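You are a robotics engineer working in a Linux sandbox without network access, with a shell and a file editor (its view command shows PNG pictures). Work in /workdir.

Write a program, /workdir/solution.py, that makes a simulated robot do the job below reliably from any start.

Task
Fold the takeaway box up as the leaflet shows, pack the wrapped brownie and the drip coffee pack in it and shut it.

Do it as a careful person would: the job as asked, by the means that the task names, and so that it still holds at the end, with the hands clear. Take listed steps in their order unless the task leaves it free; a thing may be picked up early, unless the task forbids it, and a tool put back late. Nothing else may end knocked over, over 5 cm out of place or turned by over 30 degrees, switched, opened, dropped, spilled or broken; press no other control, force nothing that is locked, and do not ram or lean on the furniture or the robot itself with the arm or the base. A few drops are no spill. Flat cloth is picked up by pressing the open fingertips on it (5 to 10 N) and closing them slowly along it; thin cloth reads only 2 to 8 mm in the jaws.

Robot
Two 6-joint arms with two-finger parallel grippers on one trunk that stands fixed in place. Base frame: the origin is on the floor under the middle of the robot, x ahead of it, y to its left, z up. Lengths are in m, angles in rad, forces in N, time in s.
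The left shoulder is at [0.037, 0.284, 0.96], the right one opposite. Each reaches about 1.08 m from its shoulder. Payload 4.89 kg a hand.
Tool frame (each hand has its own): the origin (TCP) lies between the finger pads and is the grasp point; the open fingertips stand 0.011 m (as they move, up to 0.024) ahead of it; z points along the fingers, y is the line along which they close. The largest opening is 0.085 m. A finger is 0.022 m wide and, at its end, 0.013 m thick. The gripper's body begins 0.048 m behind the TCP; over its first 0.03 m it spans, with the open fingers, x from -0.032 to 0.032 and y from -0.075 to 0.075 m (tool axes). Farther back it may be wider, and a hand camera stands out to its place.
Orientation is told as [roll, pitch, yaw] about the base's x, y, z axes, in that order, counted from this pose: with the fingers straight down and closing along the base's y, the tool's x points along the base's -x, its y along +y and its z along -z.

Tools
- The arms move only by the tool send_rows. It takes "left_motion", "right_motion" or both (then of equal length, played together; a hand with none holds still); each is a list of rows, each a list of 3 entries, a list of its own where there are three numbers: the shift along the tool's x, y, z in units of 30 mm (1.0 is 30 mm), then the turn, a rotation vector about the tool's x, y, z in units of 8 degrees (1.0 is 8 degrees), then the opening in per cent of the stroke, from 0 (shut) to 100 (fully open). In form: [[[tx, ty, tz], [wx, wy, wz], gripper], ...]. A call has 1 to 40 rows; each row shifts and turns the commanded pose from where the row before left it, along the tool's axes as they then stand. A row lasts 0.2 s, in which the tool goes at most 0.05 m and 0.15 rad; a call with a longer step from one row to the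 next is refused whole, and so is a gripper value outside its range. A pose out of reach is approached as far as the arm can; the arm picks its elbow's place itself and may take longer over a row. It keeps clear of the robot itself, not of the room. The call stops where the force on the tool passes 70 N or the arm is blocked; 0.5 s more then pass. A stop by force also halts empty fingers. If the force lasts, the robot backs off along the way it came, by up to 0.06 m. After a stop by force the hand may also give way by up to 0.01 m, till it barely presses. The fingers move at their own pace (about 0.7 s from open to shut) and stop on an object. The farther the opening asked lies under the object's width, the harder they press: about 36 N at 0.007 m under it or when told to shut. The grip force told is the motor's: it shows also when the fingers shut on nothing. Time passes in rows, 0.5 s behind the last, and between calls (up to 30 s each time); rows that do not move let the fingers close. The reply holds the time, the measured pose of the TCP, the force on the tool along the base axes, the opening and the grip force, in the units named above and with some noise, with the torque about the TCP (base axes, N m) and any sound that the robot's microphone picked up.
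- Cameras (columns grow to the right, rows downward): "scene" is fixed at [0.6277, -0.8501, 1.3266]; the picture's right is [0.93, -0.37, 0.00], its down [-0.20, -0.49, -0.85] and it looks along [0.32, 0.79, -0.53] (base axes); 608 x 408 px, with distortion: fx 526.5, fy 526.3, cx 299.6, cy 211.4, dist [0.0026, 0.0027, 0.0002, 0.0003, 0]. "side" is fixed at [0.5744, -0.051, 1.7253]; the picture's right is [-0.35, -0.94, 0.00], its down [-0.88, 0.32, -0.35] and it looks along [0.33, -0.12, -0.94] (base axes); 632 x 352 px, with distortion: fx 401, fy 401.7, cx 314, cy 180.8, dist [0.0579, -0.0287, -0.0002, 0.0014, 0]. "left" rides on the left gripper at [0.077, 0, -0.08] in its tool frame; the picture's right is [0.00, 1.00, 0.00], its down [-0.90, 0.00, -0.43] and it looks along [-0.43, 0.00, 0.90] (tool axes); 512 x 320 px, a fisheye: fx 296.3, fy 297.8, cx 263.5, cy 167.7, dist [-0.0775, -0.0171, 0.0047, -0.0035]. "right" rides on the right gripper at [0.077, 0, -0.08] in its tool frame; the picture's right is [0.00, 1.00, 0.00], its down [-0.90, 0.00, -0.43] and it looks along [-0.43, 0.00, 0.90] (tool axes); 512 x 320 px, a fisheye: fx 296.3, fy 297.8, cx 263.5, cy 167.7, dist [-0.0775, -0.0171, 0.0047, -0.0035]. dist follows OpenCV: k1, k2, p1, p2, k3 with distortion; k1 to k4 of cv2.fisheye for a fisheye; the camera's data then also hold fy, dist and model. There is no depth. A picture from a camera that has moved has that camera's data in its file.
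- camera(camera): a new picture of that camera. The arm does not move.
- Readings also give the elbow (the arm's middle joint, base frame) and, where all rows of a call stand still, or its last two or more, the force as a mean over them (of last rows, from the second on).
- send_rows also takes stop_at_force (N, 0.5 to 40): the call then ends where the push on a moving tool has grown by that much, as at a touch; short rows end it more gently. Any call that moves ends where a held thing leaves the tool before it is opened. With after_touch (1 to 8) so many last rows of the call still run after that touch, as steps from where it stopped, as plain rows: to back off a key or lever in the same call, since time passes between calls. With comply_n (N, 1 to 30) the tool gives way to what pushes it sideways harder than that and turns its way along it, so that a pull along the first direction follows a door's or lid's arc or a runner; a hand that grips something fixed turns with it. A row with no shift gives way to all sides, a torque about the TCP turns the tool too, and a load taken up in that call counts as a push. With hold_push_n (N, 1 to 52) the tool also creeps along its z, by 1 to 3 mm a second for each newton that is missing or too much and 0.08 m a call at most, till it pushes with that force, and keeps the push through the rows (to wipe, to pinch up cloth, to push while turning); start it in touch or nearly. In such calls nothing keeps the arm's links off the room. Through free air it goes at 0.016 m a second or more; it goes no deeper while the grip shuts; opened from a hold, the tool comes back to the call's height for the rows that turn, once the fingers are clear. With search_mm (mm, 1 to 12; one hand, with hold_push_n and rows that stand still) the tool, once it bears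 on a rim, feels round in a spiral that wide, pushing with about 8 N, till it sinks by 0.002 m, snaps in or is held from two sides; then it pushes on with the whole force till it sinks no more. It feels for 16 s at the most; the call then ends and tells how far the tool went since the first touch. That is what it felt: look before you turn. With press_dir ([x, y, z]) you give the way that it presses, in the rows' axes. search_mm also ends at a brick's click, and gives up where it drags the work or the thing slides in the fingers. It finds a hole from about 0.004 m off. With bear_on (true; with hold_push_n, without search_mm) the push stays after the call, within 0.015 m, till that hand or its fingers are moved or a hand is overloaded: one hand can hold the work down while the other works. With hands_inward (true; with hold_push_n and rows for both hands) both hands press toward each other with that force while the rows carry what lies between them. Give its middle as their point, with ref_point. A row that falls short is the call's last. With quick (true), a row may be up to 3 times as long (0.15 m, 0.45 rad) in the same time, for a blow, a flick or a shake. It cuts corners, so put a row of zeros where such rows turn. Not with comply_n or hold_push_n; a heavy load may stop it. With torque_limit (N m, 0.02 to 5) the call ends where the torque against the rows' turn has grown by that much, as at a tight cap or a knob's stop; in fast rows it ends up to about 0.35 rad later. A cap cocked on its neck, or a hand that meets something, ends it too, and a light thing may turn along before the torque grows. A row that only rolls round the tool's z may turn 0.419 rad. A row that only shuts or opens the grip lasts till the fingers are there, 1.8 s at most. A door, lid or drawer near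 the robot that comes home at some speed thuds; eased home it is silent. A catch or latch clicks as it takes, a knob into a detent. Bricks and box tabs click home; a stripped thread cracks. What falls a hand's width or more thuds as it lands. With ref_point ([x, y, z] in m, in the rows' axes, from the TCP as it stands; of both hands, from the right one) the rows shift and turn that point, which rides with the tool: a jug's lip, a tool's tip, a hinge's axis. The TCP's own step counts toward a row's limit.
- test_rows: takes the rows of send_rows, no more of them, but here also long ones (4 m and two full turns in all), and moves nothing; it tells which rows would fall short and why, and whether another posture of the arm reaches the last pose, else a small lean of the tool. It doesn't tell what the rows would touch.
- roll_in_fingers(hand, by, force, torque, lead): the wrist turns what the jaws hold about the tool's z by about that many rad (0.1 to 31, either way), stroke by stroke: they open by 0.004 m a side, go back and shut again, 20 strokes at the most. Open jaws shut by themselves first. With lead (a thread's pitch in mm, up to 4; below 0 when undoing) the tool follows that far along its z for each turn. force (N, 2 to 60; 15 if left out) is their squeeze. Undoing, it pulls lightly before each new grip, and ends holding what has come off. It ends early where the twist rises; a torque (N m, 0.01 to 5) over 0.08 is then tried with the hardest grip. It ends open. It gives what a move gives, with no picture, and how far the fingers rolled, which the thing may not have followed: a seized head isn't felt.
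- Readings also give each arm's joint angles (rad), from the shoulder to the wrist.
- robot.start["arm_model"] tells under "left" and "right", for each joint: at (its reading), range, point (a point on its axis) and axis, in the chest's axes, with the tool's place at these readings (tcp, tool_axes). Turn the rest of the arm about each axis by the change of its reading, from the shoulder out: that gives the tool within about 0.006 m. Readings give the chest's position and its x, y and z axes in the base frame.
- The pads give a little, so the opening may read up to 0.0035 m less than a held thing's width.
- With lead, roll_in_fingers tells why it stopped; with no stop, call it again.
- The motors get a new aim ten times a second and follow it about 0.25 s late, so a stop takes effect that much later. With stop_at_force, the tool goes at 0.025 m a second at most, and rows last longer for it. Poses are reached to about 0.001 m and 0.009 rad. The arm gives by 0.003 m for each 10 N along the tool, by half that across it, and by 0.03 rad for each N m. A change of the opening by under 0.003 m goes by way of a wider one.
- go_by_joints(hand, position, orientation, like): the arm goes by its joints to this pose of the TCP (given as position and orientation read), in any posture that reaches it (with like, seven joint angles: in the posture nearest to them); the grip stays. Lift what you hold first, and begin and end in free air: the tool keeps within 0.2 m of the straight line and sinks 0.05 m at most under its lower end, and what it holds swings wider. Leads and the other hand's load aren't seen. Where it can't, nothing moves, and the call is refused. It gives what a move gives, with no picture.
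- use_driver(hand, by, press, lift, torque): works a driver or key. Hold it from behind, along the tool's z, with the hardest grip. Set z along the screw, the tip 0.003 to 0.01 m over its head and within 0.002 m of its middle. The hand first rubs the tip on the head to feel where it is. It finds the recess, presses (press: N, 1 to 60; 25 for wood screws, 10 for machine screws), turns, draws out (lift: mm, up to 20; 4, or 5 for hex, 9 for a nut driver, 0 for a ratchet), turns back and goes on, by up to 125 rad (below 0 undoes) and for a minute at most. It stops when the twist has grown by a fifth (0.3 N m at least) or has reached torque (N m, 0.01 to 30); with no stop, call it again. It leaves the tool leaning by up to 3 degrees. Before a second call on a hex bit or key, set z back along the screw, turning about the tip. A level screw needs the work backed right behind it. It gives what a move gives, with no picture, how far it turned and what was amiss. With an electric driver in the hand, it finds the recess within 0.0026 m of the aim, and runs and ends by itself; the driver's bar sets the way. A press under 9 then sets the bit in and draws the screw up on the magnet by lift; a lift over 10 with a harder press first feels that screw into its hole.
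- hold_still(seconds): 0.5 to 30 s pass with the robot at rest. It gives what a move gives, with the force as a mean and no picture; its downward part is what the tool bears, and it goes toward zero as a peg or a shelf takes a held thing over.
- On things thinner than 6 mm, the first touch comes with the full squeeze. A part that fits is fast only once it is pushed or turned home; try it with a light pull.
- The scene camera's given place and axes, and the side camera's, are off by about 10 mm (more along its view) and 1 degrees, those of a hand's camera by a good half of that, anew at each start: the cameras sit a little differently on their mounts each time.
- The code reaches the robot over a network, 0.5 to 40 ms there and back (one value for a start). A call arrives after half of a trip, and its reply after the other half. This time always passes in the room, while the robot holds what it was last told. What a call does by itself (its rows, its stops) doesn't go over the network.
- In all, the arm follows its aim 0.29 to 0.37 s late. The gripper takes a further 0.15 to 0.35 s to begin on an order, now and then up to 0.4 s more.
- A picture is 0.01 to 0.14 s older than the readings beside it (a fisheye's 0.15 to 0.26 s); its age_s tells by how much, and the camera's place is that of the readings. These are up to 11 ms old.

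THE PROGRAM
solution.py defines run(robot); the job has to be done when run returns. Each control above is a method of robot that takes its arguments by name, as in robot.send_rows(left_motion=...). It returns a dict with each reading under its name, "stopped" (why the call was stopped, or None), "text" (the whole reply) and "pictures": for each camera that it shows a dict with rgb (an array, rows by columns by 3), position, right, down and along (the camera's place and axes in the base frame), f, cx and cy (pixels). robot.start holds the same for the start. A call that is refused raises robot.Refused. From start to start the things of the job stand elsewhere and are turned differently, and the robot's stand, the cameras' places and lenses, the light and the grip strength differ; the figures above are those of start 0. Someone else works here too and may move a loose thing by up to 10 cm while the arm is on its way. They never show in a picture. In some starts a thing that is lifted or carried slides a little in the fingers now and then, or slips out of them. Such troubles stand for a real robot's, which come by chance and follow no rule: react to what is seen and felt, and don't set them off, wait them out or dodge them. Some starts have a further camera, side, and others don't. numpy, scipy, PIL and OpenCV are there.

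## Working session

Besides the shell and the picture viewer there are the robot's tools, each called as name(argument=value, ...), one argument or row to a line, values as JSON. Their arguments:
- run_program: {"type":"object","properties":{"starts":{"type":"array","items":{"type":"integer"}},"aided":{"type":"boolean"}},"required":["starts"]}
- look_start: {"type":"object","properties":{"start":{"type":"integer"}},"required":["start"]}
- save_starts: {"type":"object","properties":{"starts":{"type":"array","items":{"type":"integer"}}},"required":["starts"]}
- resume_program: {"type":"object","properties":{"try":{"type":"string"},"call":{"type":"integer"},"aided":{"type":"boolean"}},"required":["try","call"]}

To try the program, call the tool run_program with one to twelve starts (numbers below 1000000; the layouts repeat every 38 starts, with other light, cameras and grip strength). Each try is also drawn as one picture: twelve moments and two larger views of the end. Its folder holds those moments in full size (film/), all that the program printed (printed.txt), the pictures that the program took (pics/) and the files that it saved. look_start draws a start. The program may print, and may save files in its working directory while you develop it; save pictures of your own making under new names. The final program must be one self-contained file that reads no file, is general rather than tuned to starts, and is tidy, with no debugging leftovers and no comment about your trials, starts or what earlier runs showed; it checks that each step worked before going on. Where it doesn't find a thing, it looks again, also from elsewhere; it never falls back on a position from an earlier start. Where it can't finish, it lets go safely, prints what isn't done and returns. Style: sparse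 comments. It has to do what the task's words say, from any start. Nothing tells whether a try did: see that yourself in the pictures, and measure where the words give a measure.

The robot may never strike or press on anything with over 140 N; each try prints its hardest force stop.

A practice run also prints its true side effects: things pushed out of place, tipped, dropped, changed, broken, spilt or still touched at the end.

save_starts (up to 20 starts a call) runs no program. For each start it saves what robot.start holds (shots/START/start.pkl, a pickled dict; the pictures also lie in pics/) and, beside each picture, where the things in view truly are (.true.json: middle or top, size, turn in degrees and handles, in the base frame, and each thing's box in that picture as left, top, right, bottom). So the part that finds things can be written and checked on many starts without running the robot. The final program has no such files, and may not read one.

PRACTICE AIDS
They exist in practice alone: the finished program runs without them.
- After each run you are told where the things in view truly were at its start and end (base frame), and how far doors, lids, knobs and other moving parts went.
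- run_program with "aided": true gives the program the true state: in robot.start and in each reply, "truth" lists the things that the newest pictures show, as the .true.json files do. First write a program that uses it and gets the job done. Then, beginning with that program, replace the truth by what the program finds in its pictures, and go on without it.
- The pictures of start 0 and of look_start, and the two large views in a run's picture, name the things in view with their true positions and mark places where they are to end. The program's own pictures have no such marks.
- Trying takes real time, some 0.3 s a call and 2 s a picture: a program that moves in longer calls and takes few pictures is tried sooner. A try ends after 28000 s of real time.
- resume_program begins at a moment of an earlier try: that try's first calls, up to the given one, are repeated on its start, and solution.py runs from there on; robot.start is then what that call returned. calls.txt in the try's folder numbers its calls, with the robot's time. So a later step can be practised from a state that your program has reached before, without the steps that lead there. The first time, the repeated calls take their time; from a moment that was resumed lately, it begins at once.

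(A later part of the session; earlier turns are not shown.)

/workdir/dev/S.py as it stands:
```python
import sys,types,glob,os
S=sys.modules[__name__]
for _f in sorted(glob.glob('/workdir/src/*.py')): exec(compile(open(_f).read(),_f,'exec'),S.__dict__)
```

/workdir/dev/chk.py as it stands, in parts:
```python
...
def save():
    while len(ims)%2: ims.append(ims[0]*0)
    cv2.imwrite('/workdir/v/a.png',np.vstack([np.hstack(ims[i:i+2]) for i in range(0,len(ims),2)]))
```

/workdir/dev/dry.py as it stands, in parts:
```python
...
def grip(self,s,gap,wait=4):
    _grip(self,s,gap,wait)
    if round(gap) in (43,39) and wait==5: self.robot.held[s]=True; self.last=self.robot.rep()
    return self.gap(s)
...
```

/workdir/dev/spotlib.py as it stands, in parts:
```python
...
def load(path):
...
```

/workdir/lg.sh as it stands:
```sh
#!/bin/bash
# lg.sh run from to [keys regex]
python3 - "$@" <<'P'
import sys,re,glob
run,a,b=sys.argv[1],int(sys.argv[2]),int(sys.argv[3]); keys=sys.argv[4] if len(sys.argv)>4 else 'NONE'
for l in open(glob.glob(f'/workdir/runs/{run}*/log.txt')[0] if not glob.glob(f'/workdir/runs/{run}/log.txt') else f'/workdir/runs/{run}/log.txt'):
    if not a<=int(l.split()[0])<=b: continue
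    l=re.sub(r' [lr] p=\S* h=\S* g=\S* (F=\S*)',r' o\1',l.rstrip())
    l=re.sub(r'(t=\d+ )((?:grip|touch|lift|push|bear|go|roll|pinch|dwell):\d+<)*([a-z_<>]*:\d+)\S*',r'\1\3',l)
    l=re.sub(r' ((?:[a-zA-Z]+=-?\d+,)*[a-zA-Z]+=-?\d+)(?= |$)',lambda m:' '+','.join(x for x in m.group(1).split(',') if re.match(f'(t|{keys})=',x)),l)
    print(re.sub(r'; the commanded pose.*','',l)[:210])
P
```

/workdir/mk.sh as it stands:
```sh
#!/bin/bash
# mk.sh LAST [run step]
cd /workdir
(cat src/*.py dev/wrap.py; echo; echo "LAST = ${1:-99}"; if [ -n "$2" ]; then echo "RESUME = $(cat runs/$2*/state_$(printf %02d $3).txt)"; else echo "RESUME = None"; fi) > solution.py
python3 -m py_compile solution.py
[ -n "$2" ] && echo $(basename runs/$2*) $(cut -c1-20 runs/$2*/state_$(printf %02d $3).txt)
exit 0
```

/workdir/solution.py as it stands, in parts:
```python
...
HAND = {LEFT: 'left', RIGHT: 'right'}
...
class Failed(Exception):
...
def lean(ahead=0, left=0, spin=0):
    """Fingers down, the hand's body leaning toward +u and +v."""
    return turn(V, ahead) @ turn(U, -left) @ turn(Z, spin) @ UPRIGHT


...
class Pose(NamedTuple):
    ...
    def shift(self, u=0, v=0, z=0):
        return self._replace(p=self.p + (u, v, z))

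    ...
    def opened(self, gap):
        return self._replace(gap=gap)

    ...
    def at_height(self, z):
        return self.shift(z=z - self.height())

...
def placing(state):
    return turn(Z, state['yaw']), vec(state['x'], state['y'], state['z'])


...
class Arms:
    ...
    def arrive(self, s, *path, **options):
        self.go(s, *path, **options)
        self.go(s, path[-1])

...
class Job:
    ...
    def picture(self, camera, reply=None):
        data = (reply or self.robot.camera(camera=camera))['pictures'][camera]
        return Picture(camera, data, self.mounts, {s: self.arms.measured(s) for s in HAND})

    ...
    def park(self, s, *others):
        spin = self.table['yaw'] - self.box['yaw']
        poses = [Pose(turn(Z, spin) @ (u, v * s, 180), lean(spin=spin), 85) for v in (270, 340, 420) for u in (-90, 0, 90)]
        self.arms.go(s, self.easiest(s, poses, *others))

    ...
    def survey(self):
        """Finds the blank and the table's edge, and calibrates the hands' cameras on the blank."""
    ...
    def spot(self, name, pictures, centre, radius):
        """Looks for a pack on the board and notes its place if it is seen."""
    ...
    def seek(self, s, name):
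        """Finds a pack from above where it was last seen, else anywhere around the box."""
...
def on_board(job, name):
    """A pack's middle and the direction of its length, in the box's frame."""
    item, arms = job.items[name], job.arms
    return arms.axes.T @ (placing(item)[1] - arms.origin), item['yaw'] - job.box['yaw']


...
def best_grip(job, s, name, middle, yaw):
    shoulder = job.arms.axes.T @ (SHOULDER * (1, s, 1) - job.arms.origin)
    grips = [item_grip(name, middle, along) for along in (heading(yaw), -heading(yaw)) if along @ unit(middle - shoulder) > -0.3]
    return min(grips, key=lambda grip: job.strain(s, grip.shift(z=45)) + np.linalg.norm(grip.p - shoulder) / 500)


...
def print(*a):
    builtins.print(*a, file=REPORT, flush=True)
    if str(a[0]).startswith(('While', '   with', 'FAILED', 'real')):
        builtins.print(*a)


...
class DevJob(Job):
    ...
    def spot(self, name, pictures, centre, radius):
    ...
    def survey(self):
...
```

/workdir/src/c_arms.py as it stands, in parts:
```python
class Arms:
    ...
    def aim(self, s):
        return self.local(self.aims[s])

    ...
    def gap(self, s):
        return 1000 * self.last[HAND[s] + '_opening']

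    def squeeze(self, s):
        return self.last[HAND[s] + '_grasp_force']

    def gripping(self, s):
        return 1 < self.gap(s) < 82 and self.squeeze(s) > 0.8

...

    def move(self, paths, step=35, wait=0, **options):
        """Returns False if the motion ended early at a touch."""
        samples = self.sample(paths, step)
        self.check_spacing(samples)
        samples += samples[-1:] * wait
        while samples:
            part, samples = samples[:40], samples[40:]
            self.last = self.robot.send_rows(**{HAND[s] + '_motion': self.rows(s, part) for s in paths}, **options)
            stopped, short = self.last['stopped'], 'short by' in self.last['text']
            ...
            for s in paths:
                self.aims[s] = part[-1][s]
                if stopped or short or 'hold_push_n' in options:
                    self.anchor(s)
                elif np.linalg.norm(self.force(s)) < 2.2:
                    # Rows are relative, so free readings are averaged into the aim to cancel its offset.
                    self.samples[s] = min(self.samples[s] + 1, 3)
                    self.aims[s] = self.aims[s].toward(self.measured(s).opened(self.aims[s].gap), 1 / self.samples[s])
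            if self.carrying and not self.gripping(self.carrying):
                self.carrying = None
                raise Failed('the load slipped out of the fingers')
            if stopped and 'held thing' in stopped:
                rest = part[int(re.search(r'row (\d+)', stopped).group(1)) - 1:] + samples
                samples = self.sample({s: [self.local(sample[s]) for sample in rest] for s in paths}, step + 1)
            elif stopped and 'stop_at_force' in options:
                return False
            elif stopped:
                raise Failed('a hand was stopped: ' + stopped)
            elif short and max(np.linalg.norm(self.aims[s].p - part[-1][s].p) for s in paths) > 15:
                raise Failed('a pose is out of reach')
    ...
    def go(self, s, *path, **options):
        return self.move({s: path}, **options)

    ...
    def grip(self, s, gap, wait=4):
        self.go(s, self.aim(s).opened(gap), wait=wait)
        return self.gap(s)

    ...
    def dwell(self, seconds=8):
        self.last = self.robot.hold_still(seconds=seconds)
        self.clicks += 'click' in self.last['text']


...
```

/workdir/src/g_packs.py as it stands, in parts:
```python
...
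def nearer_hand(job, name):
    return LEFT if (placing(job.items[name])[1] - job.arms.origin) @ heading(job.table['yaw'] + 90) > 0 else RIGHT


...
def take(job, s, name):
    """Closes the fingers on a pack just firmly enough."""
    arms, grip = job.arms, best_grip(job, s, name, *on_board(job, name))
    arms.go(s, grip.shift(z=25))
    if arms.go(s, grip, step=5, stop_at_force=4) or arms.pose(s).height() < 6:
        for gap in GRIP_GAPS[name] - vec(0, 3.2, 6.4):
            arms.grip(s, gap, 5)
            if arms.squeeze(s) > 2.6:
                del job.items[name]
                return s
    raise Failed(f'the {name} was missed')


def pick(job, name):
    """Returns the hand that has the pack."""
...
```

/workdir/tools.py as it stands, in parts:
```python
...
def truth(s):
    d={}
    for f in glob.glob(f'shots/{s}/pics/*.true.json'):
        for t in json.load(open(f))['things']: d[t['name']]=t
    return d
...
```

```bash
cd /workdir; python3 - <<'E'
p='src/c_arms.py'; t=open(p).read()
t=t.replace('''            if self.carrying and not self.gripping(self.carrying):
                self.carrying = None
                raise Failed('the load slipped out of the fingers')
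''','''            self.check_load()
''')
t=t.replace('''    def move(self, paths''','''    def check_load(self):
        if self.carrying and not self.gripping(self.carrying):
            self.dwell(0.5)
            if not self.gripping(self.carrying):
                self.carrying = None
                raise Failed('the load slipped out of the fingers')

    def move(self, paths''')
open(p,'w').write(t)
p='src/g_packs.py'; t=open(p).read()
t=t.replace("            arms.grip(s, gap, 5)\n","            arms.grip(s, gap, 7)\n"); open(p,'w').write(t)
p='dev/dry.py'; t=open(p).read()
t=t.replace("and wait==5","and wait==7")
open(p,'w').write(t)
E
cat > dev/x4.py <<'E'


def experiment(job, spy):
    arms = job.arms
    job.survey()
    name = 'brownie'
    s = nearer_hand(job, name)
    job.park(-s)
    job.seek(s, name)
    k = int([t for k, t in spy.truth.items() if 'brownie' in k][0]['centre'][0] * 1e3 // 7) % 4
    s = pick(job, name)
    held = arms.aim(s)
    out = [(arms.gap(s), arms.squeeze(s))]
    H = (60, 85, 105, 130)[k]
    arms.go(s, held.shift(z=35), Pose(held.p, lean(), held.gap).at_height(H), wait=3)
    out += [(arms.gap(s), arms.squeeze(s)), H]
    arms.grip(s, 70)
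    job.seek(s, name)
    builtins.print(out)
E
./mk.sh; cat dev/x4.py >> solution.py; python3 - <<'E'
import tools
for n in range(38):
    t=[v for k,v in tools.truth(n).items() if 'brownie' in k]
    if t: print(n,(60,85,105,130)[int(t[0]['centre'][0]*1e3//7)%4],t[0]['centre'][:2],end=' | ')
E
```

```text
0 60 [0.897, 0.13] | 1 130 [0.475, 0.031] | 2 105 [0.855, 0.251] | 3 60 [0.93, 0.197] | 4 85 [0.652, 0.172] | 5 130 [0.889, 0.197] | 6 85 [0.937, 0.242] | 7 130 [0.834, 0.246] | 8 130 [0.89, 0.211] | 9 105 [0.857, 0.238] | 10 130 [0.806, 0.243] | 11 105 [0.939, 0.178] | 12 60 [0.787, 0.227] | 13 105 [0.886, 0.155] | 14 60 [0.815, 0.349] | 15 85 [0.909, 0.29] | 16 60 [1.013, 0.208] | 17 60 [0.842, 0.249] | 18 105 [0.884, 0.277] | 19 60 [0.872, 0.296] | 20 60 [0.957, 0.269] | 21 105 [0.967, 0.276] | 22 85 [0.934, 0.233] | 23 105 [0.885, 0.276] | 24 105 [0.91, 0.095] | 25 85 [0.879, 0.241] | 26 60 [0.9, 0.287] | 27 85 [0.853, 0.209] | 28 85 [0.904, 0.273] | 29 130 [0.918, 0.102] | 30 105 [0.882, 0.231] | 31 130 [0.894, 0.208] | 32 60 [0.928, 0.172] | 33 105 [0.942, 0.249] | 34 105 [0.883, 0.265] | 35 85 [0.905, 0.073] | 36 85 [0.847, 0.301] | 37 130 [0.866, 0.148] | 
```

run_program(
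  starts=[12,27,9,7,13,8],
  aided=true,
)

```text
start 12: the program ran to its end; ended at 53 s after 26 calls; force stops 0; side effects: none; picture: runs/076_start12/film.png
truly, at the start (base frame, m): takeaway box middle [0.742, -0.038, 0.749], turned -89.0 degrees; wrapped brownie middle [0.787, 0.227, 0.756], turned 133.0 degrees; takeaway box inside top [0.746, -0.038, 0.751], turned -89.0 degrees; drip coffee pack middle [0.957, -0.276, 0.756], turned -115.0 degrees; takeaway box right inner wall middle [0.744, -0.22, 0.749], turned to -0.0 degrees (shut 90.0, open 0.0); takeaway box right front ear middle [0.672, -0.143, 0.749], turned to -0.0 degrees (shut 90.0, open 0.0); takeaway box right wall top middle [0.744, -0.188, 0.749], turned to -0.0 degrees (shut 90.0, open 0.0); takeaway box right outer wall middle [0.743, -0.156, 0.749], turned to 0.0 degrees (shut 90.0, open 0.0); takeaway box left inner wall middle [0.74, 0.143, 0.749], turned to -0.0 degrees (shut 90.0, open 0.0); takeaway box right back ear middle [0.814, -0.141, 0.749], turned to 0.0 degrees (shut 90.0, open 0.0); takeaway box front wall middle [0.669, -0.039, 0.749], turned to 0.0 degrees (shut 90.0, open 0.0); takeaway box left wall top middle [0.74, 0.111, 0.749], turned to -0.0 degrees (shut 90.0, open 0.0); takeaway box left front ear middle [0.669, 0.064, 0.749], turned to -0.0 degrees (shut 90.0, open 0.0); takeaway box left outer wall middle [0.741, 0.079, 0.749], turned to 0.0 degrees (shut 90.0, open 0.0); takeaway box right lid wing middle [0.887, -0.135, 0.749], turned to 0.0 degrees (shut 90.0, open 0.0); takeaway box back wall middle [0.815, -0.038, 0.749], turned to -0.0 degrees (shut 90.0, open 0.0)
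truly, at the end (base frame, m): takeaway box middle [0.742, -0.038, 0.749], turned -89.0 degrees; wrapped brownie middle [0.78, 0.228, 0.756], turned -180.0 degrees; takeaway box inside top [0.746, -0.038, 0.751], turned -89.0 degrees; drip coffee pack middle [0.957, -0.276, 0.756], turned -115.0 degrees; takeaway box right inner wall middle [0.744, -0.22, 0.749], turned to 0.0 degrees (shut 90.0, open 0.0); takeaway box left inner wall middle [0.74, 0.143, 0.749], turned to 0.0 degrees (shut 90.0, open 0.0); takeaway box left wall top middle [0.74, 0.111, 0.749], turned to 0.0 degrees (shut 90.0, open 0.0); takeaway box right wall top middle [0.744, -0.188, 0.749], turned to 0.0 degrees (shut 90.0, open 0.0); takeaway box left back ear middle [0.812, 0.066, 0.749], turned to 0.0 degrees (shut 90.0, open 0.0); takeaway box right front ear middle [0.672, -0.143, 0.749], turned to -0.0 degrees (shut 90.0, open 0.0); takeaway box left outer wall middle [0.741, 0.079, 0.749], turned to -0.0 degrees (shut 90.0, open 0.0); takeaway box left lid wing middle [0.885, 0.061, 0.749], turned to 0.0 degrees (shut 90.0, open 0.0); takeaway box right outer wall middle [0.743, -0.156, 0.749], turned to -0.0 degrees (shut 90.0, open 0.0); takeaway box left front ear middle [0.669, 0.064, 0.749], turned to -0.0 degrees (shut 90.0, open 0.0); takeaway box right back ear middle [0.814, -0.141, 0.749], turned to 0.0 degrees (shut 90.0, open 0.0); takeaway box back wall middle [0.815, -0.038, 0.749], turned to -0.0 degrees (shut 90.0, open 0.0)
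truly, parts that move: takeaway box right inner wall turns from 90 (shut) to 0 (open) degrees: -0 at the start, -0 to -0 on the way, 0 at the end; takeaway box right front ear turns from 90 (shut) to 0 (open) degrees: -0 at the start, -0 to -0 on the way, -0 at the end; takeaway box right wall top turns from 90 (shut) to 0 (open) degrees: -0 at the start, -0 to -0 on the way, 0 at the end; takeaway box right outer wall turns from 90 (shut) to 0 (open) degrees: 0 at the start, 0 to 0 on the way, -0 at the end; takeaway box left inner wall turns from 90 (shut) to 0 (open) degrees: -0 at the start, -0 to -0 on the way, 0 at the end; takeaway box right back ear turns from 90 (shut) to 0 (open) degrees: 0 at the start, 0 to 0 on the way, 0 at the end; takeaway box front wall turns from 90 (shut) to 0 (open) degrees: 0 at the start, 0 to 0 on the way, 0 at the end; takeaway box left wall top turns from 90 (shut) to 0 (open) degrees: -0 at the start, -0 to -0 on the way, 0 at the end
[(38.4, 5.5), (38.4, 4.7), 60]

start 27: the program ran to its end; ended at 50 s after 26 calls; force stops 0; side effects: none; picture: runs/076_start27/film.png
truly, at the start (base frame, m): takeaway box middle [0.75, -0.043, 0.749], turned -90.0 degrees; wrapped brownie middle [0.853, 0.209, 0.756], turned -124.0 degrees; takeaway box inside top [0.754, -0.043, 0.751], turned -90.0 degrees; drip coffee pack middle [0.911, -0.264, 0.756], turned 98.0 degrees; takeaway box left front ear middle [0.678, 0.061, 0.749], turned to -0.0 degrees (shut 90.0, open 0.0); takeaway box right inner wall middle [0.75, -0.224, 0.749], turned to -0.0 degrees (shut 90.0, open 0.0); takeaway box left inner wall middle [0.749, 0.139, 0.749], turned to -0.0 degrees (shut 90.0, open 0.0); takeaway box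 right front ear middle [0.678, -0.146, 0.749], turned to -0.0 degrees (shut 90.0, open 0.0); takeaway box left wall top middle [0.749, 0.107, 0.749], turned to -0.0 degrees (shut 90.0, open 0.0); takeaway box right wall top middle [0.75, -0.192, 0.749], turned to -0.0 degrees (shut 90.0, open 0.0); takeaway box left outer wall middle [0.749, 0.075, 0.749], turned to 0.0 degrees (shut 90.0, open 0.0); takeaway box right outer wall middle [0.75, -0.16, 0.749], turned to 0.0 degrees (shut 90.0, open 0.0); takeaway box front wall middle [0.677, -0.043, 0.749], turned to 0.0 degrees (shut 90.0, open 0.0); takeaway box left back ear middle [0.821, 0.061, 0.749], turned to 0.0 degrees (shut 90.0, open 0.0); takeaway box right back ear middle [0.821, -0.146, 0.749], turned to 0.0 degrees (shut 90.0, open 0.0); takeaway box back wall middle [0.823, -0.042, 0.749], turned to -0.0 degrees (shut 90.0, open 0.0)
truly, at the end (base frame, m): takeaway box middle [0.75, -0.043, 0.749], turned -90.0 degrees; wrapped brownie middle [0.845, 0.208, 0.756], turned -178.0 degrees; takeaway box inside top [0.754, -0.043, 0.751], turned -90.0 degrees; drip coffee pack middle [0.911, -0.264, 0.756], turned 98.0 degrees; takeaway box right inner wall middle [0.75, -0.224, 0.749], turned to 0.0 degrees (shut 90.0, open 0.0); takeaway box left inner wall middle [0.749, 0.139, 0.749], turned to 0.0 degrees (shut 90.0, open 0.0); takeaway box left wall top middle [0.749, 0.107, 0.749], turned to 0.0 degrees (shut 90.0, open 0.0); takeaway box right wall top middle [0.75, -0.192, 0.749], turned to 0.0 degrees (shut 90.0, open 0.0); takeaway box left back ear middle [0.821, 0.061, 0.749], turned to -0.0 degrees (shut 90.0, open 0.0); takeaway box right front ear middle [0.678, -0.146, 0.749], turned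 to -0.0 degrees (shut 90.0, open 0.0); takeaway box left outer wall middle [0.749, 0.075, 0.749], turned to -0.0 degrees (shut 90.0, open 0.0); takeaway box left lid wing middle [0.893, 0.055, 0.749], turned to 0.0 degrees (shut 90.0, open 0.0); takeaway box right outer wall middle [0.75, -0.16, 0.749], turned to -0.0 degrees (shut 90.0, open 0.0); takeaway box left front ear middle [0.678, 0.061, 0.749], turned to -0.0 degrees (shut 90.0, open 0.0); takeaway box right back ear middle [0.821, -0.146, 0.749], turned to 0.0 degrees (shut 90.0, open 0.0); takeaway box back wall middle [0.823, -0.042, 0.749], turned to -0.0 degrees (shut 90.0, open 0.0)
truly, parts that move: takeaway box left front ear turns from 90 (shut) to 0 (open) degrees: -0 at the start, -0 to -0 on the way, -0 at the end; takeaway box right inner wall turns from 90 (shut) to 0 (open) degrees: -0 at the start, -0 to -0 on the way, 0 at the end; takeaway box left inner wall turns from 90 (shut) to 0 (open) degrees: -0 at the start, -0 to -0 on the way, 0 at the end; takeaway box right front ear turns from 90 (shut) to 0 (open) degrees: -0 at the start, -0 to -0 on the way, -0 at the end; takeaway box left wall top turns from 90 (shut) to 0 (open) degrees: -0 at the start, -0 to -0 on the way, 0 at the end; takeaway box right wall top turns from 90 (shut) to 0 (open) degrees: -0 at the start, -0 to -0 on the way, 0 at the end; takeaway box left outer wall turns from 90 (shut) to 0 (open) degrees: 0 at the start, 0 to 0 on the way, -0 at the end; takeaway box right outer wall turns from 90 (shut) to 0 (open) degrees: 0 at the start, 0 to 0 on the way, -0 at the end
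[(39.300000000000004, 3.3), (39.300000000000004, 3.5), 85]

start 9: the program ran to its end; ended at 58 s after 30 calls; force stops 0; side effects: brownie broken; brownie was dropped, not set down; picture: runs/076_start9/film.png
truly, at the start (base frame, m): takeaway box middle [0.743, 0.062, 0.749], turned -89.0 degrees; wrapped brownie middle [0.857, 0.238, 0.756], turned -18.0 degrees; takeaway box inside top [0.747, 0.062, 0.751], turned -89.0 degrees; drip coffee pack middle [0.94, -0.194, 0.756], turned -95.0 degrees; takeaway box left front ear middle [0.67, 0.165, 0.749], turned to -0.0 degrees (shut 90.0, open 0.0); takeaway box left inner wall middle [0.741, 0.243, 0.749], turned to -0.0 degrees (shut 90.0, open 0.0); takeaway box left wall top middle [0.741, 0.212, 0.749], turned to -0.0 degrees (shut 90.0, open 0.0); takeaway box right front ear middle [0.673, -0.043, 0.749], turned to -0.0 degrees (shut 90.0, open 0.0); takeaway box left outer wall middle [0.741, 0.179, 0.749], turned to 0.0 degrees (shut 90.0, open 0.0); takeaway box right inner wall middle [0.745, -0.12, 0.749], turned to -0.0 degrees (shut 90.0, open 0.0); takeaway box right wall top middle [0.745, -0.088, 0.749], turned to -0.0 degrees (shut 90.0, open 0.0); takeaway box right outer wall middle [0.744, -0.056, 0.749], turned to 0.0 degrees (shut 90.0, open 0.0); takeaway box front wall middle [0.67, 0.061, 0.749], turned to 0.0 degrees (shut 90.0, open 0.0); takeaway box left back ear middle [0.813, 0.166, 0.749], turned to 0.0 degrees (shut 90.0, open 0.0); takeaway box right back ear middle [0.815, -0.041, 0.749], turned to 0.0 degrees (shut 90.0, open 0.0); takeaway box left lid wing middle [0.885, 0.161, 0.749], turned to 0.0 degrees (shut 90.0, open 0.0)
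truly, at the end (base frame, m): takeaway box middle [0.743, 0.062, 0.749], turned -89.0 degrees; wrapped brownie middle [0.847, 0.238, 0.756], turned 3.0 degrees; takeaway box inside top [0.747, 0.062, 0.751], turned -89.0 degrees; drip coffee pack middle [0.94, -0.194, 0.756], turned -95.0 degrees; takeaway box right inner wall middle [0.745, -0.12, 0.749], turned to 0.0 degrees (shut 90.0, open 0.0); takeaway box left inner wall middle [0.741, 0.243, 0.749], turned to 0.0 degrees (shut 90.0, open 0.0); takeaway box left wall top middle [0.741, 0.212, 0.749], turned to 0.0 degrees (shut 90.0, open 0.0); takeaway box right wall top middle [0.745, -0.088, 0.749], turned to 0.0 degrees (shut 90.0, open 0.0); takeaway box left back ear middle [0.813, 0.166, 0.749], turned to -0.0 degrees (shut 90.0, open 0.0); takeaway box right front ear middle [0.673, -0.043, 0.749], turned to -0.0 degrees (shut 90.0, open 0.0); takeaway box left outer wall middle [0.741, 0.179, 0.749], turned to -0.0 degrees (shut 90.0, open 0.0); takeaway box left lid wing middle [0.885, 0.161, 0.749], turned to 0.0 degrees (shut 90.0, open 0.0); takeaway box right outer wall middle [0.744, -0.056, 0.749], turned to -0.0 degrees (shut 90.0, open 0.0); takeaway box left front ear middle [0.67, 0.165, 0.749], turned to -0.0 degrees (shut 90.0, open 0.0); takeaway box right back ear middle [0.815, -0.041, 0.749], turned to 0.0 degrees (shut 90.0, open 0.0); takeaway box back wall middle [0.816, 0.063, 0.749], turned to -0.0 degrees (shut 90.0, open 0.0)
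truly, parts that move: takeaway box left front ear turns from 90 (shut) to 0 (open) degrees: -0 at the start, -0 to -0 on the way, -0 at the end; takeaway box left inner wall turns from 90 (shut) to 0 (open) degrees: -0 at the start, -0 to -0 on the way, 0 at the end; takeaway box left wall top turns from 90 (shut) to 0 (open) degrees: -0 at the start, -0 to -0 on the way, 0 at the end; takeaway box right front ear turns from 90 (shut) to 0 (open) degrees: -0 at the start, -0 to -0 on the way, -0 at the end; takeaway box left outer wall turns from 90 (shut) to 0 (open) degrees: 0 at the start, 0 to 0 on the way, -0 at the end; takeaway box right inner wall turns from 90 (shut) to 0 (open) degrees: -0 at the start, -0 to -0 on the way, 0 at the end; takeaway box right wall top turns from 90 (shut) to 0 (open) degrees: -0 at the start, -0 to -0 on the way, 0 at the end; takeaway box right outer wall turns from 90 (shut) to 0 (open) degrees: 0 at the start, 0 to 0 on the way, -0 at the end
[(33.099999999999994, 4.7), (33.099999999999994, 4.5), 105]

start 7: the program ran to its end; ended at 57 s after 28 calls; force stops 0; side effects: brownie broken; picture: runs/076_start7/film.png
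truly, at the start (base frame, m): takeaway box middle [0.757, -0.005, 0.749], turned -70.0 degrees; wrapped brownie middle [0.834, 0.246, 0.756], turned -16.0 degrees; takeaway box inside top [0.761, -0.004, 0.751], turned -70.0 degrees; drip coffee pack middle [0.865, -0.306, 0.756], turned -132.0 degrees; takeaway box left inner wall middle [0.695, 0.166, 0.749], turned to -0.0 degrees (shut 90.0, open 0.0); takeaway box left wall top middle [0.706, 0.136, 0.749], turned to -0.0 degrees (shut 90.0, open 0.0); takeaway box left outer wall middle [0.717, 0.105, 0.749], turned to 0.0 degrees (shut 90.0, open 0.0); takeaway box left front ear middle [0.655, 0.068, 0.749], turned to -0.0 degrees (shut 90.0, open 0.0); takeaway box left back ear middle [0.789, 0.117, 0.749], turned to 0.0 degrees (shut 90.0, open 0.0); takeaway box left lid wing middle [0.859, 0.136, 0.749], turned to 0.0 degrees (shut 90.0, open 0.0); takeaway box front wall middle [0.689, -0.03, 0.749], turned to 0.0 degrees (shut 90.0, open 0.0); takeaway box back wall middle [0.826, 0.02, 0.749], turned to -0.0 degrees (shut 90.0, open 0.0)
truly, at the end (base frame, m): takeaway box middle [0.757, -0.005, 0.749], turned -70.0 degrees; wrapped brownie middle [0.824, 0.244, 0.756], turned 17.0 degrees; takeaway box inside top [0.761, -0.004, 0.751], turned -70.0 degrees; drip coffee pack middle [0.865, -0.306, 0.756], turned -132.0 degrees; takeaway box left inner wall middle [0.695, 0.166, 0.749], turned to 0.0 degrees (shut 90.0, open 0.0); takeaway box left wall top middle [0.706, 0.136, 0.749], turned to 0.0 degrees (shut 90.0, open 0.0); takeaway box right front ear middle [0.725, -0.127, 0.749], turned to -0.0 degrees (shut 90.0, open 0.0); takeaway box left back ear middle [0.789, 0.117, 0.749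], turned to -0.0 degrees (shut 90.0, open 0.0); takeaway box left outer wall middle [0.717, 0.105, 0.749], turned to -0.0 degrees (shut 90.0, open 0.0); takeaway box left lid wing middle [0.859, 0.136, 0.749], turned to 0.0 degrees (shut 90.0, open 0.0); takeaway box right inner wall middle [0.819, -0.176, 0.749], turned to 0.0 degrees (shut 90.0, open 0.0); takeaway box right wall top middle [0.808, -0.146, 0.749], turned to 0.0 degrees (shut 90.0, open 0.0); takeaway box right outer wall middle [0.797, -0.115, 0.749], turned to -0.0 degrees (shut 90.0, open 0.0); takeaway box left front ear middle [0.655, 0.068, 0.749], turned to -0.0 degrees (shut 90.0, open 0.0); takeaway box front wall middle [0.689, -0.03, 0.749], turned to 0.0 degrees (shut 90.0, open 0.0); takeaway box back wall middle [0.826, 0.02, 0.749], turned to -0.0 degrees (shut 90.0, open 0.0)
truly, parts that move: takeaway box left inner wall turns from 90 (shut) to 0 (open) degrees: -0 at the start, -0 to -0 on the way, 0 at the end; takeaway box left wall top turns from 90 (shut) to 0 (open) degrees: -0 at the start, -0 to -0 on the way, 0 at the end; takeaway box left outer wall turns from 90 (shut) to 0 (open) degrees: 0 at the start, 0 to 0 on the way, -0 at the end; takeaway box left front ear turns from 90 (shut) to 0 (open) degrees: -0 at the start, -0 to -0 on the way, -0 at the end; takeaway box left back ear turns from 90 (shut) to 0 (open) degrees: 0 at the start, 0 to 0 on the way, -0 at the end; takeaway box left lid wing turns from 90 (shut) to 0 (open) degrees: 0 at the start, 0 to 0 on the way, 0 at the end; takeaway box front wall turns from 90 (shut) to 0 (open) degrees: 0 at the start, 0 to 0 on the way, 0 at the end; takeaway box back wall turns from 90 (shut) to 0 (open) degrees: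 -0 at the start, -0 to -0 on the way, -0 at the end
[(36.5, 4.5), (36.5, 4.5), 130]

start 13: the program ran to its end; ended at 53 s after 26 calls; force stops 0; side effects: none; picture: runs/076_start13/film.png
truly, at the start (base frame, m): takeaway box middle [0.793, -0.139, 0.749], turned -91.0 degrees; wrapped brownie middle [0.886, 0.155, 0.756], turned -86.0 degrees; takeaway box inside top [0.797, -0.139, 0.751], turned -91.0 degrees; drip coffee pack middle [0.993, -0.352, 0.756], turned -73.0 degrees; takeaway box right front ear middle [0.72, -0.242, 0.749], turned to -0.0 degrees (shut 90.0, open 0.0); takeaway box right inner wall middle [0.79, -0.32, 0.749], turned to -0.0 degrees (shut 90.0, open 0.0); takeaway box right wall top middle [0.79, -0.289, 0.749], turned to -0.0 degrees (shut 90.0, open 0.0); takeaway box right outer wall middle [0.791, -0.257, 0.749], turned to 0.0 degrees (shut 90.0, open 0.0); takeaway box front wall middle [0.72, -0.138, 0.749], turned to 0.0 degrees (shut 90.0, open 0.0); takeaway box right back ear middle [0.862, -0.244, 0.749], turned to 0.0 degrees (shut 90.0, open 0.0); takeaway box left front ear middle [0.724, -0.034, 0.749], turned to -0.0 degrees (shut 90.0, open 0.0); takeaway box left inner wall middle [0.796, 0.042, 0.749], turned to -0.0 degrees (shut 90.0, open 0.0); takeaway box left wall top middle [0.796, 0.011, 0.749], turned to -0.0 degrees (shut 90.0, open 0.0); takeaway box back wall middle [0.866, -0.141, 0.749], turned to -0.0 degrees (shut 90.0, open 0.0); takeaway box left outer wall middle [0.795, -0.022, 0.749], turned to 0.0 degrees (shut 90.0, open 0.0); box board middle [0.878, -0.141, 0.744], turned -91.0 degrees
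truly, at the end (base frame, m): takeaway box middle [0.793, -0.139, 0.749], turned -91.0 degrees; wrapped brownie middle [0.882, 0.161, 0.756], turned -2.0 degrees; takeaway box inside top [0.797, -0.139, 0.751], turned -91.0 degrees; drip coffee pack middle [0.993, -0.352, 0.756], turned -73.0 degrees; takeaway box right inner wall middle [0.79, -0.32, 0.749], turned to 0.0 degrees (shut 90.0, open 0.0); takeaway box left inner wall middle [0.796, 0.042, 0.749], turned to 0.0 degrees (shut 90.0, open 0.0); takeaway box right wall top middle [0.79, -0.289, 0.749], turned to 0.0 degrees (shut 90.0, open 0.0); takeaway box left wall top middle [0.796, 0.011, 0.749], turned to 0.0 degrees (shut 90.0, open 0.0); takeaway box left back ear middle [0.866, -0.037, 0.749], turned to -0.0 degrees (shut 90.0, open 0.0); takeaway box right front ear middle [0.72, -0.242, 0.749], turned to -0.0 degrees (shut 90.0, open 0.0); takeaway box left outer wall middle [0.795, -0.022, 0.749], turned to -0.0 degrees (shut 90.0, open 0.0); takeaway box right outer wall middle [0.791, -0.257, 0.749], turned to -0.0 degrees (shut 90.0, open 0.0); takeaway box left lid wing middle [0.939, -0.044, 0.749], turned to 0.0 degrees (shut 90.0, open 0.0); takeaway box left front ear middle [0.724, -0.034, 0.749], turned to -0.0 degrees (shut 90.0, open 0.0); takeaway box right back ear middle [0.862, -0.244, 0.749], turned to 0.0 degrees (shut 90.0, open 0.0); takeaway box back wall middle [0.866, -0.141, 0.749], turned to -0.0 degrees (shut 90.0, open 0.0)
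truly, parts that move: takeaway box right front ear turns from 90 (shut) to 0 (open) degrees: -0 at the start, -0 to -0 on the way, -0 at the end; takeaway box right inner wall turns from 90 (shut) to 0 (open) degrees: -0 at the start, -0 to -0 on the way, 0 at the end; takeaway box right wall top turns from 90 (shut) to 0 (open) degrees: -0 at the start, -0 to -0 on the way, 0 at the end; takeaway box right outer wall turns from 90 (shut) to 0 (open) degrees: 0 at the start, 0 to 0 on the way, -0 at the end; takeaway box front wall turns from 90 (shut) to 0 (open) degrees: 0 at the start, 0 to 0 on the way, 0 at the end; takeaway box right back ear turns from 90 (shut) to 0 (open) degrees: 0 at the start, 0 to 0 on the way, 0 at the end; takeaway box left front ear turns from 90 (shut) to 0 (open) degrees: -0 at the start, -0 to -0 on the way, -0 at the end; takeaway box left inner wall turns from 90 (shut) to 0 (open) degrees: -0 at the start, -0 to -0 on the way, 0 at the end
[(37.900000000000006, 6.3), (37.900000000000006, 5.9), 105]

start 8: the program crashed; ended at 54 s after 25 calls; force stops 0; side effects: brownie was dropped, not set down; picture: runs/076_start8/film.png
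truly, at the start (base frame, m): takeaway box middle [0.832, 0.004, 0.749], turned 139.0 degrees; wrapped brownie middle [0.89, 0.211, 0.756], turned -96.0 degrees; takeaway box inside top [0.83, 0.001, 0.751], turned 139.0 degrees; drip coffee pack middle [0.869, -0.306, 0.756], turned -152.0 degrees; takeaway box right inner wall middle [0.695, 0.122, 0.749], turned to -0.0 degrees (shut 90.0, open 0.0); takeaway box right wall top middle [0.718, 0.102, 0.749], turned to -0.0 degrees (shut 90.0, open 0.0); takeaway box right outer wall middle [0.743, 0.081, 0.749], turned to 0.0 degrees (shut 90.0, open 0.0); takeaway box tuck flap middle [0.694, -0.157, 0.749], turned to -0.0 degrees (shut 90.0, open 0.0); takeaway box right front ear middle [0.8, 0.126, 0.749], turned to -0.0 degrees (shut 90.0, open 0.0); takeaway box right back ear middle [0.707, 0.018, 0.749], turned to 0.0 degrees (shut 90.0, open 0.0); takeaway box left lid wing middle [0.812, -0.169, 0.749], turned to 0.0 degrees (shut 90.0, open 0.0); takeaway box lid middle [0.738, -0.106, 0.749], turned to -0.0 degrees (shut 90.0, open 0.0); takeaway box right lid wing middle [0.664, -0.041, 0.749], turned to 0.0 degrees (shut 90.0, open 0.0); takeaway box left back ear middle [0.864, -0.118, 0.749], turned to 0.0 degrees (shut 90.0, open 0.0); takeaway box back wall middle [0.784, -0.052, 0.749], turned to -0.0 degrees (shut 90.0, open 0.0); takeaway box front wall middle [0.879, 0.059, 0.749], turned to 0.0 degrees (shut 90.0, open 0.0)
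truly, at the end (base frame, m): takeaway box middle [0.832, 0.004, 0.749], turned 139.0 degrees; wrapped brownie middle [0.892, 0.219, 0.756], turned -131.0 degrees; takeaway box inside top [0.83, 0.001, 0.751], turned 139.0 degrees; drip coffee pack middle [0.869, -0.306, 0.756], turned -152.0 degrees; takeaway box right front ear middle [0.8, 0.126, 0.749], turned to -0.0 degrees (shut 90.0, open 0.0); takeaway box left lid wing middle [0.812, -0.169, 0.749], turned to 0.0 degrees (shut 90.0, open 0.0); takeaway box tuck flap middle [0.694, -0.157, 0.749], turned to -0.0 degrees (shut 90.0, open 0.0); takeaway box front wall middle [0.879, 0.059, 0.749], turned to 0.0 degrees (shut 90.0, open 0.0); takeaway box lid middle [0.738, -0.106, 0.749], turned to 0.0 degrees (shut 90.0, open 0.0); takeaway box right outer wall middle [0.743, 0.081, 0.749], turned to -0.0 degrees (shut 90.0, open 0.0); takeaway box right wall top middle [0.718, 0.102, 0.749], turned to 0.0 degrees (shut 90.0, open 0.0); takeaway box left back ear middle [0.864, -0.118, 0.749], turned to -0.0 degrees (shut 90.0, open 0.0); takeaway box right inner wall middle [0.695, 0.122, 0.749], turned to 0.0 degrees (shut 90.0, open 0.0); takeaway box left front ear middle [0.957, -0.01, 0.749], turned to -0.0 degrees (shut 90.0, open 0.0); takeaway box back wall middle [0.784, -0.052, 0.749], turned to -0.0 degrees (shut 90.0, open 0.0); takeaway box right lid wing middle [0.664, -0.041, 0.749], turned to 0.0 degrees (shut 90.0, open 0.0)
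truly, parts that move: takeaway box right inner wall turns from 90 (shut) to 0 (open) degrees: -0 at the start, -0 to -0 on the way, 0 at the end; takeaway box right wall top turns from 90 (shut) to 0 (open) degrees: -0 at the start, -0 to -0 on the way, 0 at the end; takeaway box right outer wall turns from 90 (shut) to 0 (open) degrees: 0 at the start, 0 to 0 on the way, -0 at the end; takeaway box tuck flap turns from 90 (shut) to 0 (open) degrees: -0 at the start, -0 to -0 on the way, -0 at the end; takeaway box right front ear turns from 90 (shut) to 0 (open) degrees: -0 at the start, -0 to -0 on the way, -0 at the end; takeaway box right back ear turns from 90 (shut) to 0 (open) degrees: 0 at the start, 0 to 0 on the way, 0 at the end; takeaway box left lid wing turns from 90 (shut) to 0 (open) degrees: 0 at the start, 0 to 0 on the way, 0 at the end; takeaway box lid turns from 90 (shut) to 0 (open) degrees: -0 at the start, -0 to -0 on the way, 0 at the end
Traceback (most recent call last):
  File "solution.py", line 1666, in run
    return experiment(job, spy)
  File "solution.py", line 1701, in experiment
    job.seek(s, name)
    ~~~~~~~~^^^^^^^^^
  File "solution.py", line 829, in seek
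    arms.go(s, self.vantage(s, place + (-170, 0, 270), place), wait=2)
    ~~~~~~~^^^^^^^^^^^^^^^^^^^^^^^^^^^^^^^^^^^^^^^^^^^^^^^^^^^^^^^^^^^
  File "solution.py", line 422, in go
    return self.move({s: path}, **options)
           ~~~~~~~~~^^^^^^^^^^^^^^^^^^^^^^
  File "solution.py", line 394, in move
    self.check_spacing(samples)
    ~~~~~~~~~~~~~~~~~~^^^^^^^^^
  File "solution.py", line 382, in check_spacing
    raise Failed('the arms would meet')
<run_path>.Failed: the arms would meet
```

```bash
cd /workdir; for n in 7 9 8 13; do echo == $n; ./lg.sh 076_start$n 17 30 | cut -c1-170; done
```

```text
== 7
17 t=40 pick:1232 l* p=[154,213,66] h=48.5 g=74.9/0 F=[0,1,0] oF=[0,0,0]
18 t=41 pick:1232 l* p=[154,213,65] h=48.4 g=74.9/0 F=[0,1,0] oF=[0,0,1]
20 t=42 take:1209 l* p=[155,212,52] h=34.5 g=74.9/0 F=[0,0,0] oF=[0,0,0]
21 t=44 take:1210 l* p=[154,212,26] h=8.9 g=74.9/0 F=[1,1,0] oF=[0,-1,0]
22 t=47 take:1212 l* p=[154,212,26] h=1.4 g=39.4/2 F=[1,-1,1] oF=[0,-2,0]  stopped in row 8 (left hand): the held thing left the tool
23 t=48 take:1212 l* p=[154,212,26] h=1.0 g=39.4/2 F=[1,0,2] oF=[0,0,-1]
24 t=51 take:1212 l* p=[154,212,26] h=0.9 g=36.5/4 F=[0,0,1] oF=[0,0,0]
25 t=53 experiment:1698 l* p=[154,212,153] h=130.4 g=36.5/4 F=[-1,-1,0] oF=[0,1,1]
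26 t=56 experiment:1700 l* p=[154,212,153] h=137.0 g=70.1/0 F=[0,0,0] oF=[1,1,0]
27 t=57 seek:829 l* p=[86,241,199] h=186.4 g=84.6/0 F=[0,1,0] oF=[0,0,1]
== 9
17 t=38 pick:1232 l* p=[111,176,66] h=49.1 g=75.4/0 F=[0,0,0] oF=[0,0,0]
18 t=39 pick:1232 l* p=[111,176,66] h=49.2 g=75.4/0 F=[0,-1,0] oF=[0,-1,0]
20 t=40 take:1209 l* p=[115,177,51] h=33.8 g=75.4/0 F=[0,-1,0] oF=[0,0,1]
21 t=42 take:1210 l* p=[115,176,25] h=8.1 g=75.4/0 F=[0,0,0] oF=[0,1,0]
22 t=44 take:1212 l* p=[114,176,25] h=0.4 g=39.5/3 F=[1,0,0] oF=[-1,0,-1]  stopped in row 5 (left hand): the held thing left the tool
23 t=46 take:1212 l* p=[114,176,25] h=0.3 g=39.2/1 F=[0,0,0] oF=[0,0,0]
24 t=48 take:1212 l* p=[114,176,24] h=-0.4 g=36.6/2 F=[0,-1,1] oF=[-1,0,0]  stopped in row 6 (left hand): the held thing left the tool
25 t=49 take:1212 l* p=[114,176,24] h=-0.4 g=36.6/2 F=[0,-1,1] oF=[-1,0,-1]
26 t=52 take:1212 l* p=[114,176,25] h=-0.3 g=33.1/5 F=[1,0,1] oF=[0,0,0]
27 t=54 experiment:1698 l* p=[113,175,128] h=104.8 g=33.1/4 F=[0,0,0] oF=[0,0,0]
28 t=56 experiment:1700 l* p=[113,175,128] h=112.0 g=70.9/0 F=[0,-1,0] oF=[0,0,0]
29 t=58 seek:829 l* p=[86,240,199] h=187.4 g=85.3/0 F=[0,0,1] oF=[0,-1,0]
== 8
17 t=40 pick:1232 l* p=[-199,-95,65] h=48.4 g=75.0/0 F=[0,0,-1] oF=[-1,-1,-1]
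18 t=41 pick:1232 l* p=[-199,-95,65] h=48.4 g=75.0/0 F=[-1,0,0] oF=[0,0,0]
20 t=42 take:1209 l* p=[-200,-96,51] h=33.9 g=75.0/0 F=[1,0,0] oF=[0,0,0]
21 t=44 take:1210 l* p=[-199,-96,26] h=9.1 g=75.0/0 F=[0,1,0] oF=[0,1,0]
22 t=47 take:1212 l* p=[-199,-97,27] h=2.0 g=41.1/2 F=[1,0,2] oF=[-1,0,0]
23 t=49 take:1212 l* p=[-200,-97,26] h=1.4 g=37.9/6 F=[0,-1,2] oF=[-1,0,0]
24 t=52 experiment:1698 l* p=[-199,-97,153] h=130.3 g=37.5/5 F=[-1,0,0] oF=[1,0,1]
25 t=54 experiment:1700 l* p=[-199,-97,153] h=137.1 g=70.6/0 F=[0,1,0] oF=[0,0,0]
== 13
17 t=38 pick:1232 l* p=[87,301,65] h=47.8 g=75.1/0 F=[-1,0,-1] oF=[1,0,0]
18 t=39 pick:1232 l* p=[87,300,66] h=48.8 g=75.1/0 F=[0,-1,0] oF=[-1,1,0]
20 t=41 take:1209 l* p=[88,302,50] h=33.0 g=75.1/0 F=[0,0,0] oF=[0,0,0]
21 t=42 take:1210 l* p=[87,301,26] h=9.2 g=75.1/0 F=[-1,0,0] oF=[1,0,0]
22 t=45 take:1212 l* p=[87,301,27] h=2.0 g=37.9/6 F=[-1,0,3] oF=[0,1,0]
23 t=49 experiment:1698 l* p=[87,301,127] h=104.9 g=37.9/6 F=[0,0,-1] oF=[0,0,0]
24 t=51 experiment:1700 l* p=[87,301,127] h=111.5 g=70.4/0 F=[-1,0,0] oF=[0,0,0]   heard: thud
25 t=53 seek:829 l* p=[85,240,201] h=188.8 g=85.1/0 F=[0,0,0] oF=[0,0,0]
```

```bash
cd /workdir; python3 - <<'E'
import sys; sys.path[:0]=['/workdir/dev']
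from spotlib import *
ims=[]
for r in ('076_start7','076_start9','076_start13','076_start27','076_start12'):
    fs=sorted(glob.glob(f'runs/{r}/spot_*brownie.pkl')); row=[]
    for f in fs[-2:]:
        d=load(f); t=[t for k,t in d['truth'].items() if isinstance(k,str) and 'brownie' in k][0]; print(f[5:],t)
    p=sorted(glob.glob(f'runs/{r}/pics/*left.png'))[-1]; ims.append(tools.Image.open(p).convert('RGB').crop((166,60,366,260)).resize((400,400),3))
W=tools.Image.new('RGB',(2000,400))
for k,i in enumerate(ims): W.paste(i,(400*k,0))
W.save('v/dent.png')
E
```

```text
076_start7/spot_0019_brownie.pkl {'name': 'wrapped brownie', 'centre': [0.834, 0.246, 0.756], 'size': [0.075, 0.046, 0.017], 'yaw': -16.0, 'tilt': 0, 'foot_top_z': [0.748, 0.765]}
076_start7/spot_0028_brownie.pkl {'name': 'wrapped brownie', 'centre': [0.824, 0.244, 0.756], 'size': [0.075, 0.046, 0.017], 'yaw': 17.0, 'tilt': 0, 'foot_top_z': [0.748, 0.765]}
076_start9/spot_0019_brownie.pkl {'name': 'wrapped brownie', 'centre': [0.857, 0.238, 0.756], 'size': [0.075, 0.046, 0.017], 'yaw': -18.0, 'tilt': 0, 'foot_top_z': [0.748, 0.765]}
076_start9/spot_0030_brownie.pkl {'name': 'wrapped brownie', 'centre': [0.847, 0.238, 0.756], 'size': [0.075, 0.046, 0.017], 'yaw': 3.0, 'tilt': 0, 'foot_top_z': [0.748, 0.765]}
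076_start13/spot_0019_brownie.pkl {'name': 'wrapped brownie', 'centre': [0.886, 0.155, 0.756], 'size': [0.075, 0.046, 0.017], 'yaw': -86.0, 'tilt': 0, 'foot_top_z': [0.748, 0.765]}
076_start13/spot_0026_brownie.pkl {'name': 'wrapped brownie', 'centre': [0.882, 0.161, 0.756], 'size': [0.075, 0.046, 0.017], 'yaw': -2.0, 'tilt': 0, 'foot_top_z': [0.748, 0.765]}
076_start27/spot_0019_brownie.pkl {'name': 'wrapped brownie', 'centre': [0.853, 0.209, 0.756], 'size': [0.075, 0.046, 0.017], 'yaw': -124.0, 'tilt': 0, 'foot_top_z': [0.748, 0.765]}
076_start27/spot_0026_brownie.pkl {'name': 'wrapped brownie', 'centre': [0.845, 0.208, 0.756], 'size': [0.075, 0.046, 0.017], 'yaw': -178.0, 'tilt': 0, 'foot_top_z': [0.748, 0.765]}
076_start12/spot_0019_brownie.pkl {'name': 'wrapped brownie', 'centre': [0.787, 0.227, 0.756], 'size': [0.075, 0.046, 0.017], 'yaw': 133.0, 'tilt': 0, 'foot_top_z': [0.748, 0.765]}
076_start12/spot_0026_brownie.pkl {'name': 'wrapped brownie', 'centre': [0.78, 0.228, 0.756], 'size': [0.075, 0.046, 0.017], 'yaw': -180.0, 'tilt': 0, 'foot_top_z': [0.748, 0.765]}
```

View /workdir/v/dent.png

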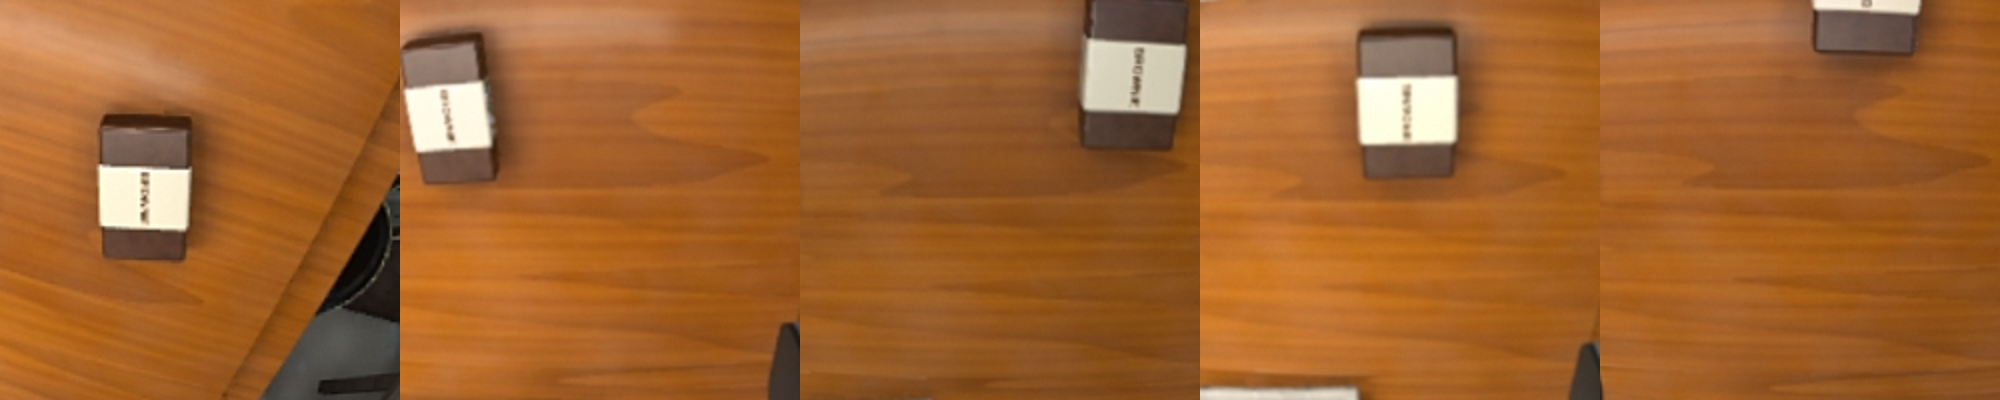

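```bash
cd /workdir; cat > dev/x5.py <<'E'


def experiment(job, spy):
    arms = job.arms
    job.survey()
    name = 'brownie'
    s = nearer_hand(job, name)
    job.park(-s)
    job.seek(s, name)
    for _ in range(2):
        grip = best_grip(job, s, name, *on_board(job, name))
        arms.arrive(s, grip.shift(z=100), grip.shift(z=40), wait=1)
        job.spot(name, [job.picture(HAND[s])], placing(job.items[name])[1], 160)
    grip = best_grip(job, s, name, *on_board(job, name))
    arms.go(s, grip.shift(z=25))
    arms.go(s, grip, step=5, stop_at_force=4)
    arms.grip(s, 53.3, 5)
    out = [(arms.gap(s), arms.squeeze(s))]
    for G in (50.2, 47.1, 44, 40.9, 37.8, 34.7, 31.6):
        n = spy.calls
        arms.go(s, *[arms.aim(s).opened(g) for g in np.linspace(G + 3.1, G, 7)[1:]], wait=4)
        f = [arms.squeeze(s)]
        arms.dwell(0.5)
        out.append((G, round(arms.gap(s), 1), f + [arms.squeeze(s)], spy.calls - n, round(spy.last['clock'], 1)))
    arms.grip(s, 70)
    job.seek(s, name)
    builtins.print(out)
E
./mk.sh; cat dev/x5.py >> solution.py
```

```text
(no output)
```

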